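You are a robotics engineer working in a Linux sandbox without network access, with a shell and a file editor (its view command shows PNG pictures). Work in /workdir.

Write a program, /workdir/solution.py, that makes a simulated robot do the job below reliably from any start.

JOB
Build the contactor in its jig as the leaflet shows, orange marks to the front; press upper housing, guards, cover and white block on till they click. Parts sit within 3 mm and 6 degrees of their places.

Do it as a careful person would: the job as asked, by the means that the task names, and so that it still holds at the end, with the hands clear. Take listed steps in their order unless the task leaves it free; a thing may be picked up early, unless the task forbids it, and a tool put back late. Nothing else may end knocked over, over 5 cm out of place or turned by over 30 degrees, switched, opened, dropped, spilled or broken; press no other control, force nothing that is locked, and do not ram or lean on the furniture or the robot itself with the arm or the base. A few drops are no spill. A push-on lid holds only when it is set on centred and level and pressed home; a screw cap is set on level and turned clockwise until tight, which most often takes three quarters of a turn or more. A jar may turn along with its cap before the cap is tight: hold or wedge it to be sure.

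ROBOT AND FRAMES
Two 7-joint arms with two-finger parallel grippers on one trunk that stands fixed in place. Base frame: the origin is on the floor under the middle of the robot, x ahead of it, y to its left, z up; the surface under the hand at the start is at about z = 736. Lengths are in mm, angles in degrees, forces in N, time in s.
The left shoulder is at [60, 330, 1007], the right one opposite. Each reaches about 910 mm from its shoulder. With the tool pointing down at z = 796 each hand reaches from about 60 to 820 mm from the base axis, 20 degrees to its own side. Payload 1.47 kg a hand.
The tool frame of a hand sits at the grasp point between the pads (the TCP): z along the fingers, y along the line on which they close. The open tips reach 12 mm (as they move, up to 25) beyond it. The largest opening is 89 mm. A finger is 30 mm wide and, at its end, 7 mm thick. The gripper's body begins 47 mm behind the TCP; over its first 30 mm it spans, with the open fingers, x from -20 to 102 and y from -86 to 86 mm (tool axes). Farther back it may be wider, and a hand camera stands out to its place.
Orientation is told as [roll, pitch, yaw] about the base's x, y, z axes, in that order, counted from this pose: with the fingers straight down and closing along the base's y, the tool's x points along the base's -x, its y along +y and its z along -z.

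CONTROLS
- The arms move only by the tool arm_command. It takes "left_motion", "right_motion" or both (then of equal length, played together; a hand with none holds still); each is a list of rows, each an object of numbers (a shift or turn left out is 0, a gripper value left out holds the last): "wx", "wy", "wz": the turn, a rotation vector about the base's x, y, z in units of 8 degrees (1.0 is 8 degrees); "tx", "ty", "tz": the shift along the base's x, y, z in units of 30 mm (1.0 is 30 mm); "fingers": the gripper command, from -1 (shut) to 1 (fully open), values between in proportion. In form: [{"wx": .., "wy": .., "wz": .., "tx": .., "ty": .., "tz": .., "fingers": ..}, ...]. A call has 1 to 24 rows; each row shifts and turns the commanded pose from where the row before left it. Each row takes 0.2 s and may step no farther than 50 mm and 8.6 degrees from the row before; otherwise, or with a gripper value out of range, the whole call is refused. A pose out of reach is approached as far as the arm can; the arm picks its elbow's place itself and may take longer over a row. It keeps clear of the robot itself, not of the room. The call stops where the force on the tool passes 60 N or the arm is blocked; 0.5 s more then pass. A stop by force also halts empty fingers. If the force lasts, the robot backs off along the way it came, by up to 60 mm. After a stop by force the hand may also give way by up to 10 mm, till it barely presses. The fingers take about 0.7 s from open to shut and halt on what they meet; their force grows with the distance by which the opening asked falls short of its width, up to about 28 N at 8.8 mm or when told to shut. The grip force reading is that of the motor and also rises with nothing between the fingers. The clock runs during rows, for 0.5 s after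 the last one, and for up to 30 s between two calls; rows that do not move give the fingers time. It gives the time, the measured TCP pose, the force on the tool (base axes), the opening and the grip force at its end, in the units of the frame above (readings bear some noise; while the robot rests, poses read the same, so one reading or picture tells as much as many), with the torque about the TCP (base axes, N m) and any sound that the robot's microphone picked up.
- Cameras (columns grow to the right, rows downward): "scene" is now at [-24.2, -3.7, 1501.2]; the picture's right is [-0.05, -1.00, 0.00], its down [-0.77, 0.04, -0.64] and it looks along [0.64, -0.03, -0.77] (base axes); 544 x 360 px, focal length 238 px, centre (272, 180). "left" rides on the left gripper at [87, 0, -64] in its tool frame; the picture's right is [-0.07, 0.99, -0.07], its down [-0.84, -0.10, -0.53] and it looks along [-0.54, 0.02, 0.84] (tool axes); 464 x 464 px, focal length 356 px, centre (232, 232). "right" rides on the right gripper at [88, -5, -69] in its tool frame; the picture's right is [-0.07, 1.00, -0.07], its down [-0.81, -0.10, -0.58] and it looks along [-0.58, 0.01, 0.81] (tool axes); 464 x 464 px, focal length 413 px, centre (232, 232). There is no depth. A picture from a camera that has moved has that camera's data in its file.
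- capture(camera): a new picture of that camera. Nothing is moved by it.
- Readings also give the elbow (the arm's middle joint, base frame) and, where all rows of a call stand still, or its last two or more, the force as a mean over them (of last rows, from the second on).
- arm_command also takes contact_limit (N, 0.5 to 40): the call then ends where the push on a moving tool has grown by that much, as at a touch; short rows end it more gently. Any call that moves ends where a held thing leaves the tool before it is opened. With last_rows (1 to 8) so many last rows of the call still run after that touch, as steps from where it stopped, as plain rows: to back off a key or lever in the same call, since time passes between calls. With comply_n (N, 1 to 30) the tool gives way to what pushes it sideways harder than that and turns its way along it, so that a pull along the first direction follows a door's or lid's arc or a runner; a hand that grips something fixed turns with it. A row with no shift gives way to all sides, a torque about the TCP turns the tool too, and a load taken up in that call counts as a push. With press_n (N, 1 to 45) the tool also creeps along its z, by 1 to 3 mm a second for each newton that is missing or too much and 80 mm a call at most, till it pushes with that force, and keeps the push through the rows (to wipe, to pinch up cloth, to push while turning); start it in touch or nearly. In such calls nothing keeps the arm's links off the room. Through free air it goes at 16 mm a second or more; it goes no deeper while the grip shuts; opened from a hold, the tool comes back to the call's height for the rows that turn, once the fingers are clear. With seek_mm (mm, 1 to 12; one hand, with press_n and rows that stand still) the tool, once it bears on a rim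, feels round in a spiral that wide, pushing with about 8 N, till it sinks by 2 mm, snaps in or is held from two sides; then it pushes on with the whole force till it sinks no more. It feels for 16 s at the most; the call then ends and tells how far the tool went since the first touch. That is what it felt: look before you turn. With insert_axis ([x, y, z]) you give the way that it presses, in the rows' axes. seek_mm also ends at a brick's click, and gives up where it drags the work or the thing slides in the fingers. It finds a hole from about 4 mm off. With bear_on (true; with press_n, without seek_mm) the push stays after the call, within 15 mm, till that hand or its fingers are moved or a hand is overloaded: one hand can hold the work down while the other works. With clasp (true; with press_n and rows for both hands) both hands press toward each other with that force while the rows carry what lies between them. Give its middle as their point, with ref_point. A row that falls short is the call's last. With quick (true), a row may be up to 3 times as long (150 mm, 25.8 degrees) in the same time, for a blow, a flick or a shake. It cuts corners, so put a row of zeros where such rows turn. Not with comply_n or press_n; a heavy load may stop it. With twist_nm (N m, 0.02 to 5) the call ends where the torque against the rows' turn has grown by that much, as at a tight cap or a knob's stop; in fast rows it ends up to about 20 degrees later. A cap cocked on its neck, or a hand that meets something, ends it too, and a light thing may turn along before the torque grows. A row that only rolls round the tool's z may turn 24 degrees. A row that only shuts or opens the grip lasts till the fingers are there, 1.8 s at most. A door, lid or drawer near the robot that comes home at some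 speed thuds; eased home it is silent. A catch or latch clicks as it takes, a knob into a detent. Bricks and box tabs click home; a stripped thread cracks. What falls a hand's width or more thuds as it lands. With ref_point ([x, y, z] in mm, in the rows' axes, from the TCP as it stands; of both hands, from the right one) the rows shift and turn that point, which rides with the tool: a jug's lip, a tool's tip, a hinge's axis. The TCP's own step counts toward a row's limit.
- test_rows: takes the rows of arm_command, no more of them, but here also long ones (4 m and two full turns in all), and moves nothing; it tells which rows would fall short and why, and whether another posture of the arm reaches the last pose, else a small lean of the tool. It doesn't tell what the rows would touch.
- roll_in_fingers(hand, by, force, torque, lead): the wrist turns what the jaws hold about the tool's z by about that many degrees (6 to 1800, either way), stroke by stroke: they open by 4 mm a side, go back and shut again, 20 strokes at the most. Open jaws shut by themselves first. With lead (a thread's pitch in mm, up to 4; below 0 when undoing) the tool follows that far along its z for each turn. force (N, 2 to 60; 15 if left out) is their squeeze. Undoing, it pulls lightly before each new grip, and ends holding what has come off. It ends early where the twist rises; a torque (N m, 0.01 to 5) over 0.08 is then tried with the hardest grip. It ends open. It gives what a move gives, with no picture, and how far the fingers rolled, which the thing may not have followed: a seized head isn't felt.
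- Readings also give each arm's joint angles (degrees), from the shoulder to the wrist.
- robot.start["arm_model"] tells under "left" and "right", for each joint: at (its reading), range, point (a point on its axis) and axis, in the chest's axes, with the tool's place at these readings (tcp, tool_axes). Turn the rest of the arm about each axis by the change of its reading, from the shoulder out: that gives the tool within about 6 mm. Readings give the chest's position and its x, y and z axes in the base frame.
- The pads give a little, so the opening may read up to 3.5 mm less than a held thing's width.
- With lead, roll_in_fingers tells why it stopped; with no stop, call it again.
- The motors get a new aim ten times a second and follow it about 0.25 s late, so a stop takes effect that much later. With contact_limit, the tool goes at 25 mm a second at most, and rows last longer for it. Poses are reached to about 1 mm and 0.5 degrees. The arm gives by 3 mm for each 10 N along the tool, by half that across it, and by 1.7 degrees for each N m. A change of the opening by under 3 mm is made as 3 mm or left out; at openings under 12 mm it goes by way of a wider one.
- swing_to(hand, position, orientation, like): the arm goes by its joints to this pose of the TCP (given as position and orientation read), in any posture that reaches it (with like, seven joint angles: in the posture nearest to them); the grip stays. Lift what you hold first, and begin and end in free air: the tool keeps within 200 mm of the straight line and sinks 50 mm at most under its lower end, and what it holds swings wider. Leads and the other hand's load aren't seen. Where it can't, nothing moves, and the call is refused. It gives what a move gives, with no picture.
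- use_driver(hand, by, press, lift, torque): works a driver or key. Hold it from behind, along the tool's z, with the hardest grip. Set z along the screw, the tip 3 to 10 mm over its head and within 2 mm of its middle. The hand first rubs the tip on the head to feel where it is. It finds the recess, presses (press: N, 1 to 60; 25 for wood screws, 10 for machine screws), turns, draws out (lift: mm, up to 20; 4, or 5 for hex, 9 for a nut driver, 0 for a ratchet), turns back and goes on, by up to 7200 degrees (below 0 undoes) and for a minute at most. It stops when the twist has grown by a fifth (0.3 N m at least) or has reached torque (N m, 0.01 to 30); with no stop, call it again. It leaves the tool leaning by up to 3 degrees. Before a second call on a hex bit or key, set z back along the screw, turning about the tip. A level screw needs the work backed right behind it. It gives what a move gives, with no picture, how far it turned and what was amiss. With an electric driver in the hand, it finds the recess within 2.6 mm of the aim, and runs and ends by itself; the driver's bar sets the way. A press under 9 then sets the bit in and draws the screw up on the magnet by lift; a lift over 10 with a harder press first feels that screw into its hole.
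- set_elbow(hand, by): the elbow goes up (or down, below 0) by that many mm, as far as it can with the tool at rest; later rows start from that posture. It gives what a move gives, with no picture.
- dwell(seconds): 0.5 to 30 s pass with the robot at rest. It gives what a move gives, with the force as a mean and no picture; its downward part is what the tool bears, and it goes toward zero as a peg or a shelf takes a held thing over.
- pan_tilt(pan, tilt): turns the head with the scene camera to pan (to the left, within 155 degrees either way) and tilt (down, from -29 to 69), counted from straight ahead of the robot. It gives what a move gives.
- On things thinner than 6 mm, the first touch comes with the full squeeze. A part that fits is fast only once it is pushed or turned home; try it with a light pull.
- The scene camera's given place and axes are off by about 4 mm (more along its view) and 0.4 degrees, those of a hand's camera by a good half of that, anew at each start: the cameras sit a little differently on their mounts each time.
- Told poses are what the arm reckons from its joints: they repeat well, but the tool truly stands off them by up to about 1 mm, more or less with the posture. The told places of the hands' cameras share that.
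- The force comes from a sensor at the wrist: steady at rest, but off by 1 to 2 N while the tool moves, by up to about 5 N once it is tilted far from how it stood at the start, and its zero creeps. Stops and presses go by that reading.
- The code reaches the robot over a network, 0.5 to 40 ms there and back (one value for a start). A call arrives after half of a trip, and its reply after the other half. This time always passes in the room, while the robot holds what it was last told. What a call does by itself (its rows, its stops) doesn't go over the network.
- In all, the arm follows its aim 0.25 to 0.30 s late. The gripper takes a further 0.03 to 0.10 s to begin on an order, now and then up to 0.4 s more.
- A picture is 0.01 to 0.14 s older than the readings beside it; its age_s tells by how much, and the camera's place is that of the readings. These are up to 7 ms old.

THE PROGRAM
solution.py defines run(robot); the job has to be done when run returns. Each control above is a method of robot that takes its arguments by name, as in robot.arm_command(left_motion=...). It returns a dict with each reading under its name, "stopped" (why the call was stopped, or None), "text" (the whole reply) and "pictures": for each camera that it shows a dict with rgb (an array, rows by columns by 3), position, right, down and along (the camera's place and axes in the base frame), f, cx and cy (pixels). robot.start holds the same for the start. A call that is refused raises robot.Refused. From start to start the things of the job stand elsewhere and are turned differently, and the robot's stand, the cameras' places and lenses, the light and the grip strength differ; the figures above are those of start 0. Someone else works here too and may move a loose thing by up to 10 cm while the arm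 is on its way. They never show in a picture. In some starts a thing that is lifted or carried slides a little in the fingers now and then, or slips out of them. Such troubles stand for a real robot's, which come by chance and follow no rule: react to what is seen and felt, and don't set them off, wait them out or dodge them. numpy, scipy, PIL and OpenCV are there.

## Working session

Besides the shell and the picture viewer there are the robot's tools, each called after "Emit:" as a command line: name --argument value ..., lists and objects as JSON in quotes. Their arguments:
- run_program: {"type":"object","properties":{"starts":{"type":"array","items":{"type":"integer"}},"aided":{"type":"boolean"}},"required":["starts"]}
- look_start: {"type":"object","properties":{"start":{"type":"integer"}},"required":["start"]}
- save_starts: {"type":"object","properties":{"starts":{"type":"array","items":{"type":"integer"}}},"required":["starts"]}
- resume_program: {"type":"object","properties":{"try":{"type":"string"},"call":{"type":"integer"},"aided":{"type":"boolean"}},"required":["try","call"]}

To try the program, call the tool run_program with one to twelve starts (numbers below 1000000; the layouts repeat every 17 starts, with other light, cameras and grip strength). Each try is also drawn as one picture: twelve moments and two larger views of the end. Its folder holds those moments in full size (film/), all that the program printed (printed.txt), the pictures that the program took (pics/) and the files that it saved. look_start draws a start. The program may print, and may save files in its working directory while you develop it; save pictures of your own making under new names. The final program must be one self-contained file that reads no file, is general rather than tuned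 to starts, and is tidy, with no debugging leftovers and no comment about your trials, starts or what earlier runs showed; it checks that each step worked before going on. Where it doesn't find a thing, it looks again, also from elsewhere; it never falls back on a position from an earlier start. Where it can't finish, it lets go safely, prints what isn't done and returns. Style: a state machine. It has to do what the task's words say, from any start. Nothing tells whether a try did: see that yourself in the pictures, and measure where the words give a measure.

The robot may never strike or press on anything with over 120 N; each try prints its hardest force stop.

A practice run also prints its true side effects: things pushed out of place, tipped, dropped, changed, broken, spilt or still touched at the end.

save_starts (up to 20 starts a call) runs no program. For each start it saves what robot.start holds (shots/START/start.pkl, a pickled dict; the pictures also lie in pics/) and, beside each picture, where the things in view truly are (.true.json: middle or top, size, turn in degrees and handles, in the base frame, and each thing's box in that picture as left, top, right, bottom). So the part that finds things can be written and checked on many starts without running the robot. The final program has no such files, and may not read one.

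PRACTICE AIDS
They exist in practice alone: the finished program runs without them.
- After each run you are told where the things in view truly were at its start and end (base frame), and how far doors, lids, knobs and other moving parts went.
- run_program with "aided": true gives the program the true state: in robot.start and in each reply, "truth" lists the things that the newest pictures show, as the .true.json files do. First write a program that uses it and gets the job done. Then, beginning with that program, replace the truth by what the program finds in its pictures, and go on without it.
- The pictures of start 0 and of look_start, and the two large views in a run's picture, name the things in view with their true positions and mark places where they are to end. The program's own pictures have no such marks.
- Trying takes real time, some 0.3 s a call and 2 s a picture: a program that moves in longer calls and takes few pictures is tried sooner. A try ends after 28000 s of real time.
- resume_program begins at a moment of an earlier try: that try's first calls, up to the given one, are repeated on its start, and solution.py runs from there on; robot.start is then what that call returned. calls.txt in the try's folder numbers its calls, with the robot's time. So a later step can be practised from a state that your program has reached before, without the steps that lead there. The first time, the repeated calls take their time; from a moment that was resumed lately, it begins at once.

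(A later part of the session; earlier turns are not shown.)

```bash
cd /workdir && python - <<'E'
import glob,cv2,numpy as np
ims=[]
for r in sorted(glob.glob('runs/030_*')):
    for f in sorted(glob.glob(r+'/pics/*.png'))[-2:]:
        im=cv2.resize(cv2.imread(f)[20:380,52:412],(260,260),interpolation=cv2.INTER_AREA); cv2.putText(im,r[-4:],(3,14),0,.5,(0,255,255),1); ims.append(im)
cv2.imwrite('view/a.png',np.vstack([np.hstack(ims[i:i+6]) for i in range(0,24,6)]))
E
for k in 'slipped out' 'slid in' 'no longer'; do echo "$k: $(cat runs/030_*/printed.txt | grep -c "$k") in $(grep -l "$k" runs/030_*/printed.txt | wc -l) tries"; done; grep -hEv 'slipped out|slid in|no longer' runs/030_*/printed.txt; cmp solution.py runs/030_start1051/solution.py && echo 'solution.py is the tested file'; head -24 solution.py
```

```text
slipped out: 11 in 6 tries
slid in: 5 in 4 tries
no longer: 5 in 5 tries
solution.py is the tested file
"""Builds the contactor in its jig, part by part in the leaflet's order.

Things are found by fitting solid models of them to the edges and colours of the pictures. The states of the job:

    clear_view -> look_over_bench -> calibrate -> survey (both once for each tray) -> choose
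    choose -> approach -> grasp -> carry -> align -> insert -> inspect (-> press -> inspect) -> choose
    choose -> finish, once all parts are built in

A part that has been moved, has slipped out or does not seat leads through back_out, dropped, or take_back and
set_down to find, and from there back to choose. Where nothing helps, give_up lets go and tells what is left to do.

Lengths are in mm, angles in degrees and forces in N. A pose is a 4 by 4 matrix.
"""
from contextlib import suppress
from functools import cache, cached_property
from itertools import product
from typing import NamedTuple

import cv2
import numpy as np
from scipy.spatial.transform import Rotation

X, Y, Z = np.eye(3)
HALF_TURN = np.diag([-1.0, -1, 1, 1])
```

View /workdir/view/a.png

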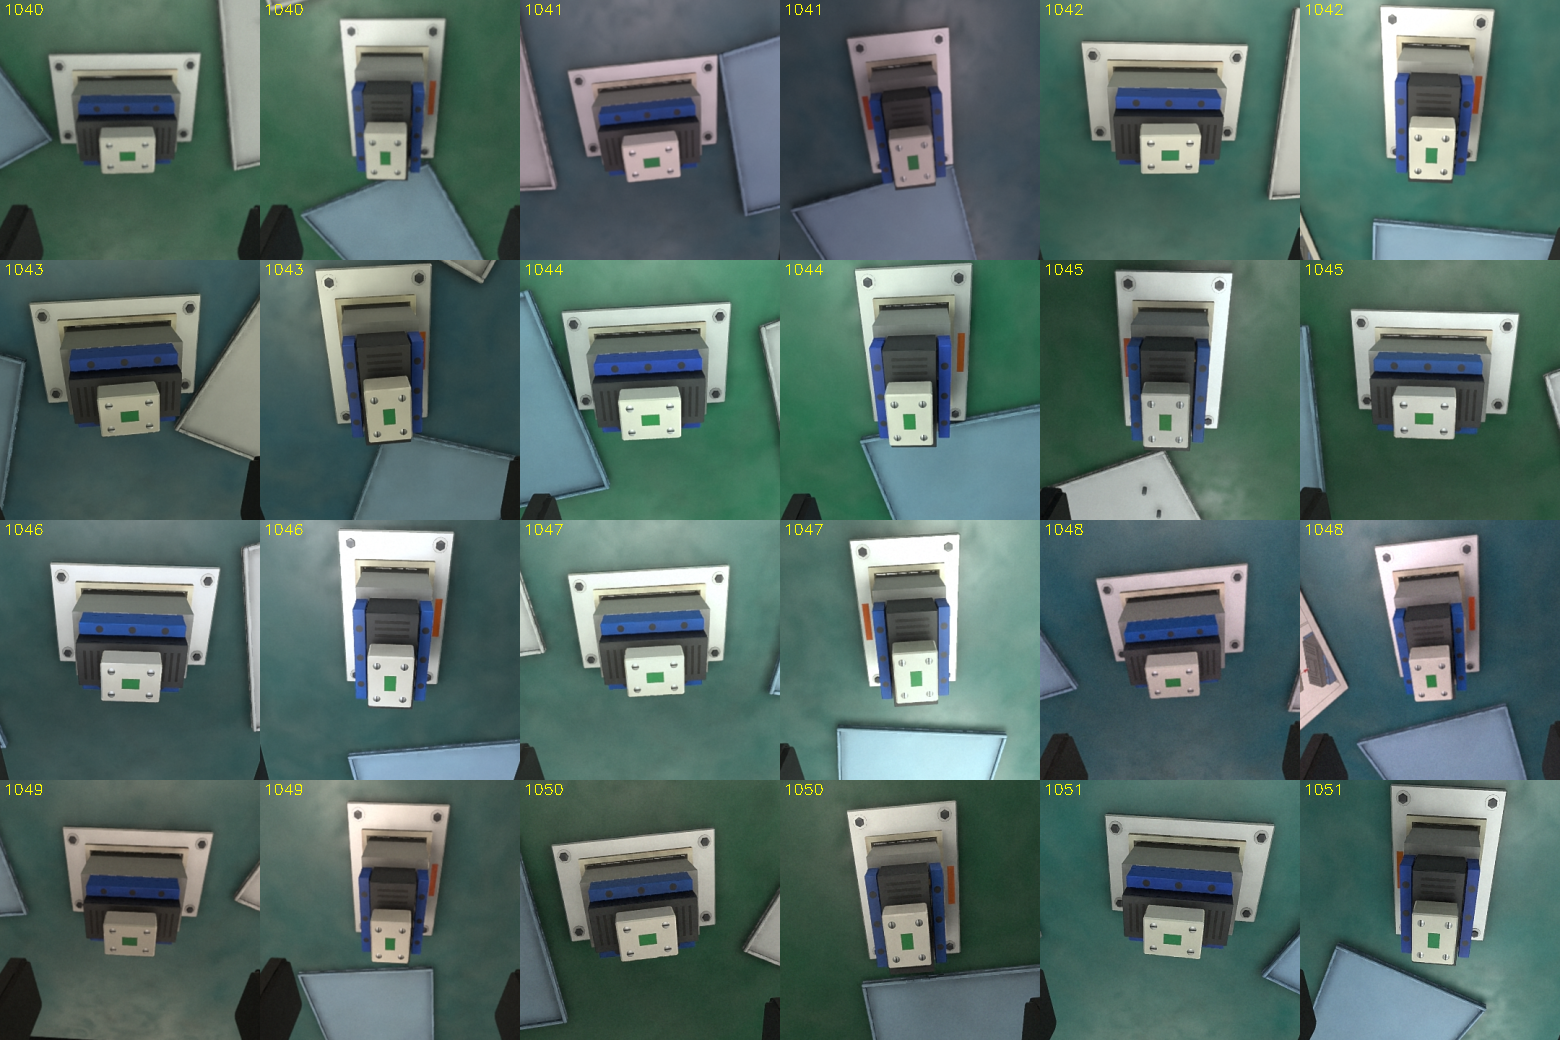

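View /workdir/runs/030_start1043/film.png

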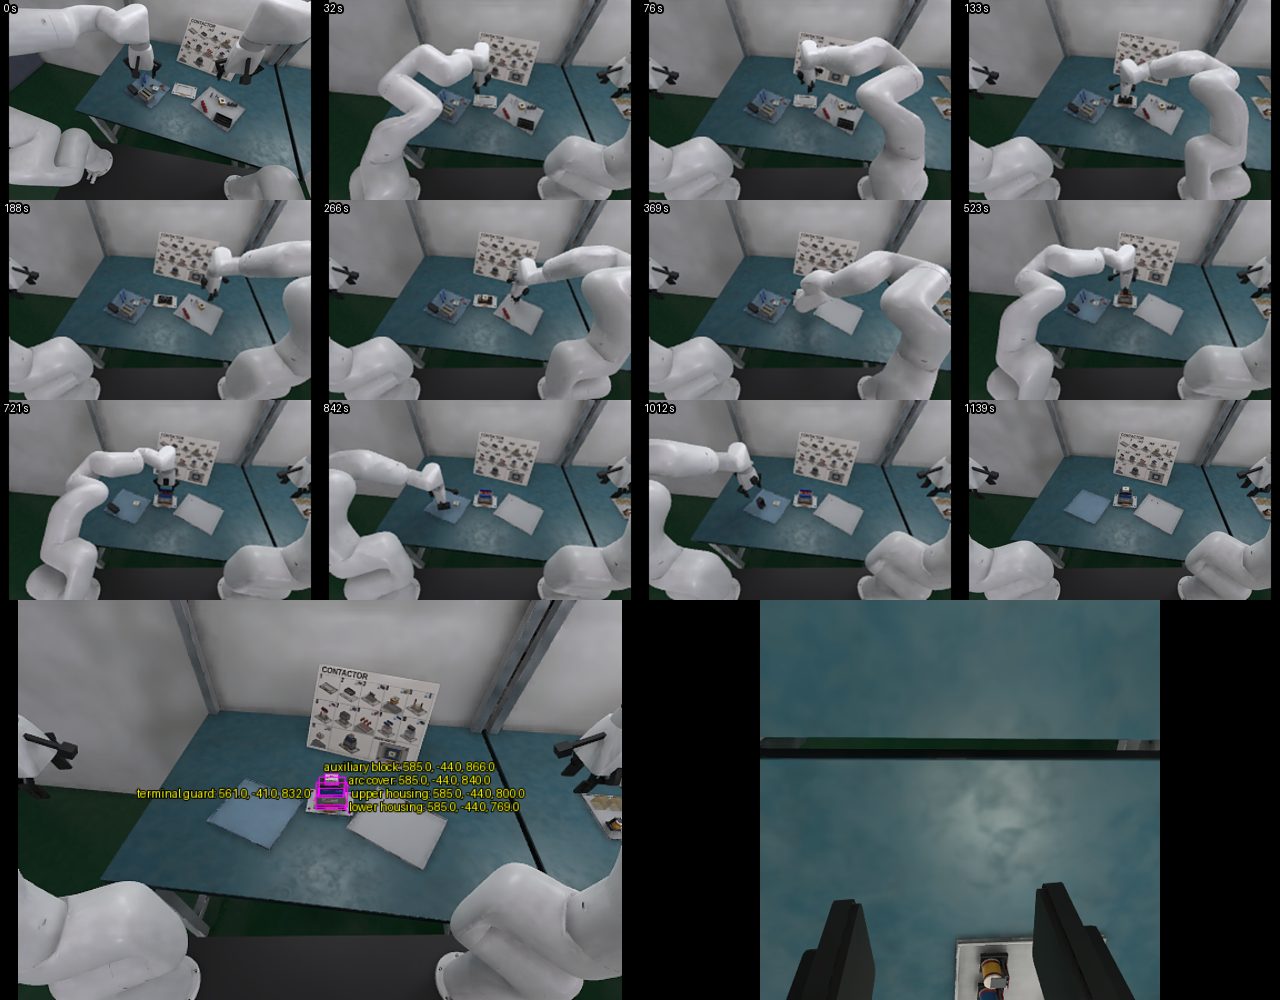

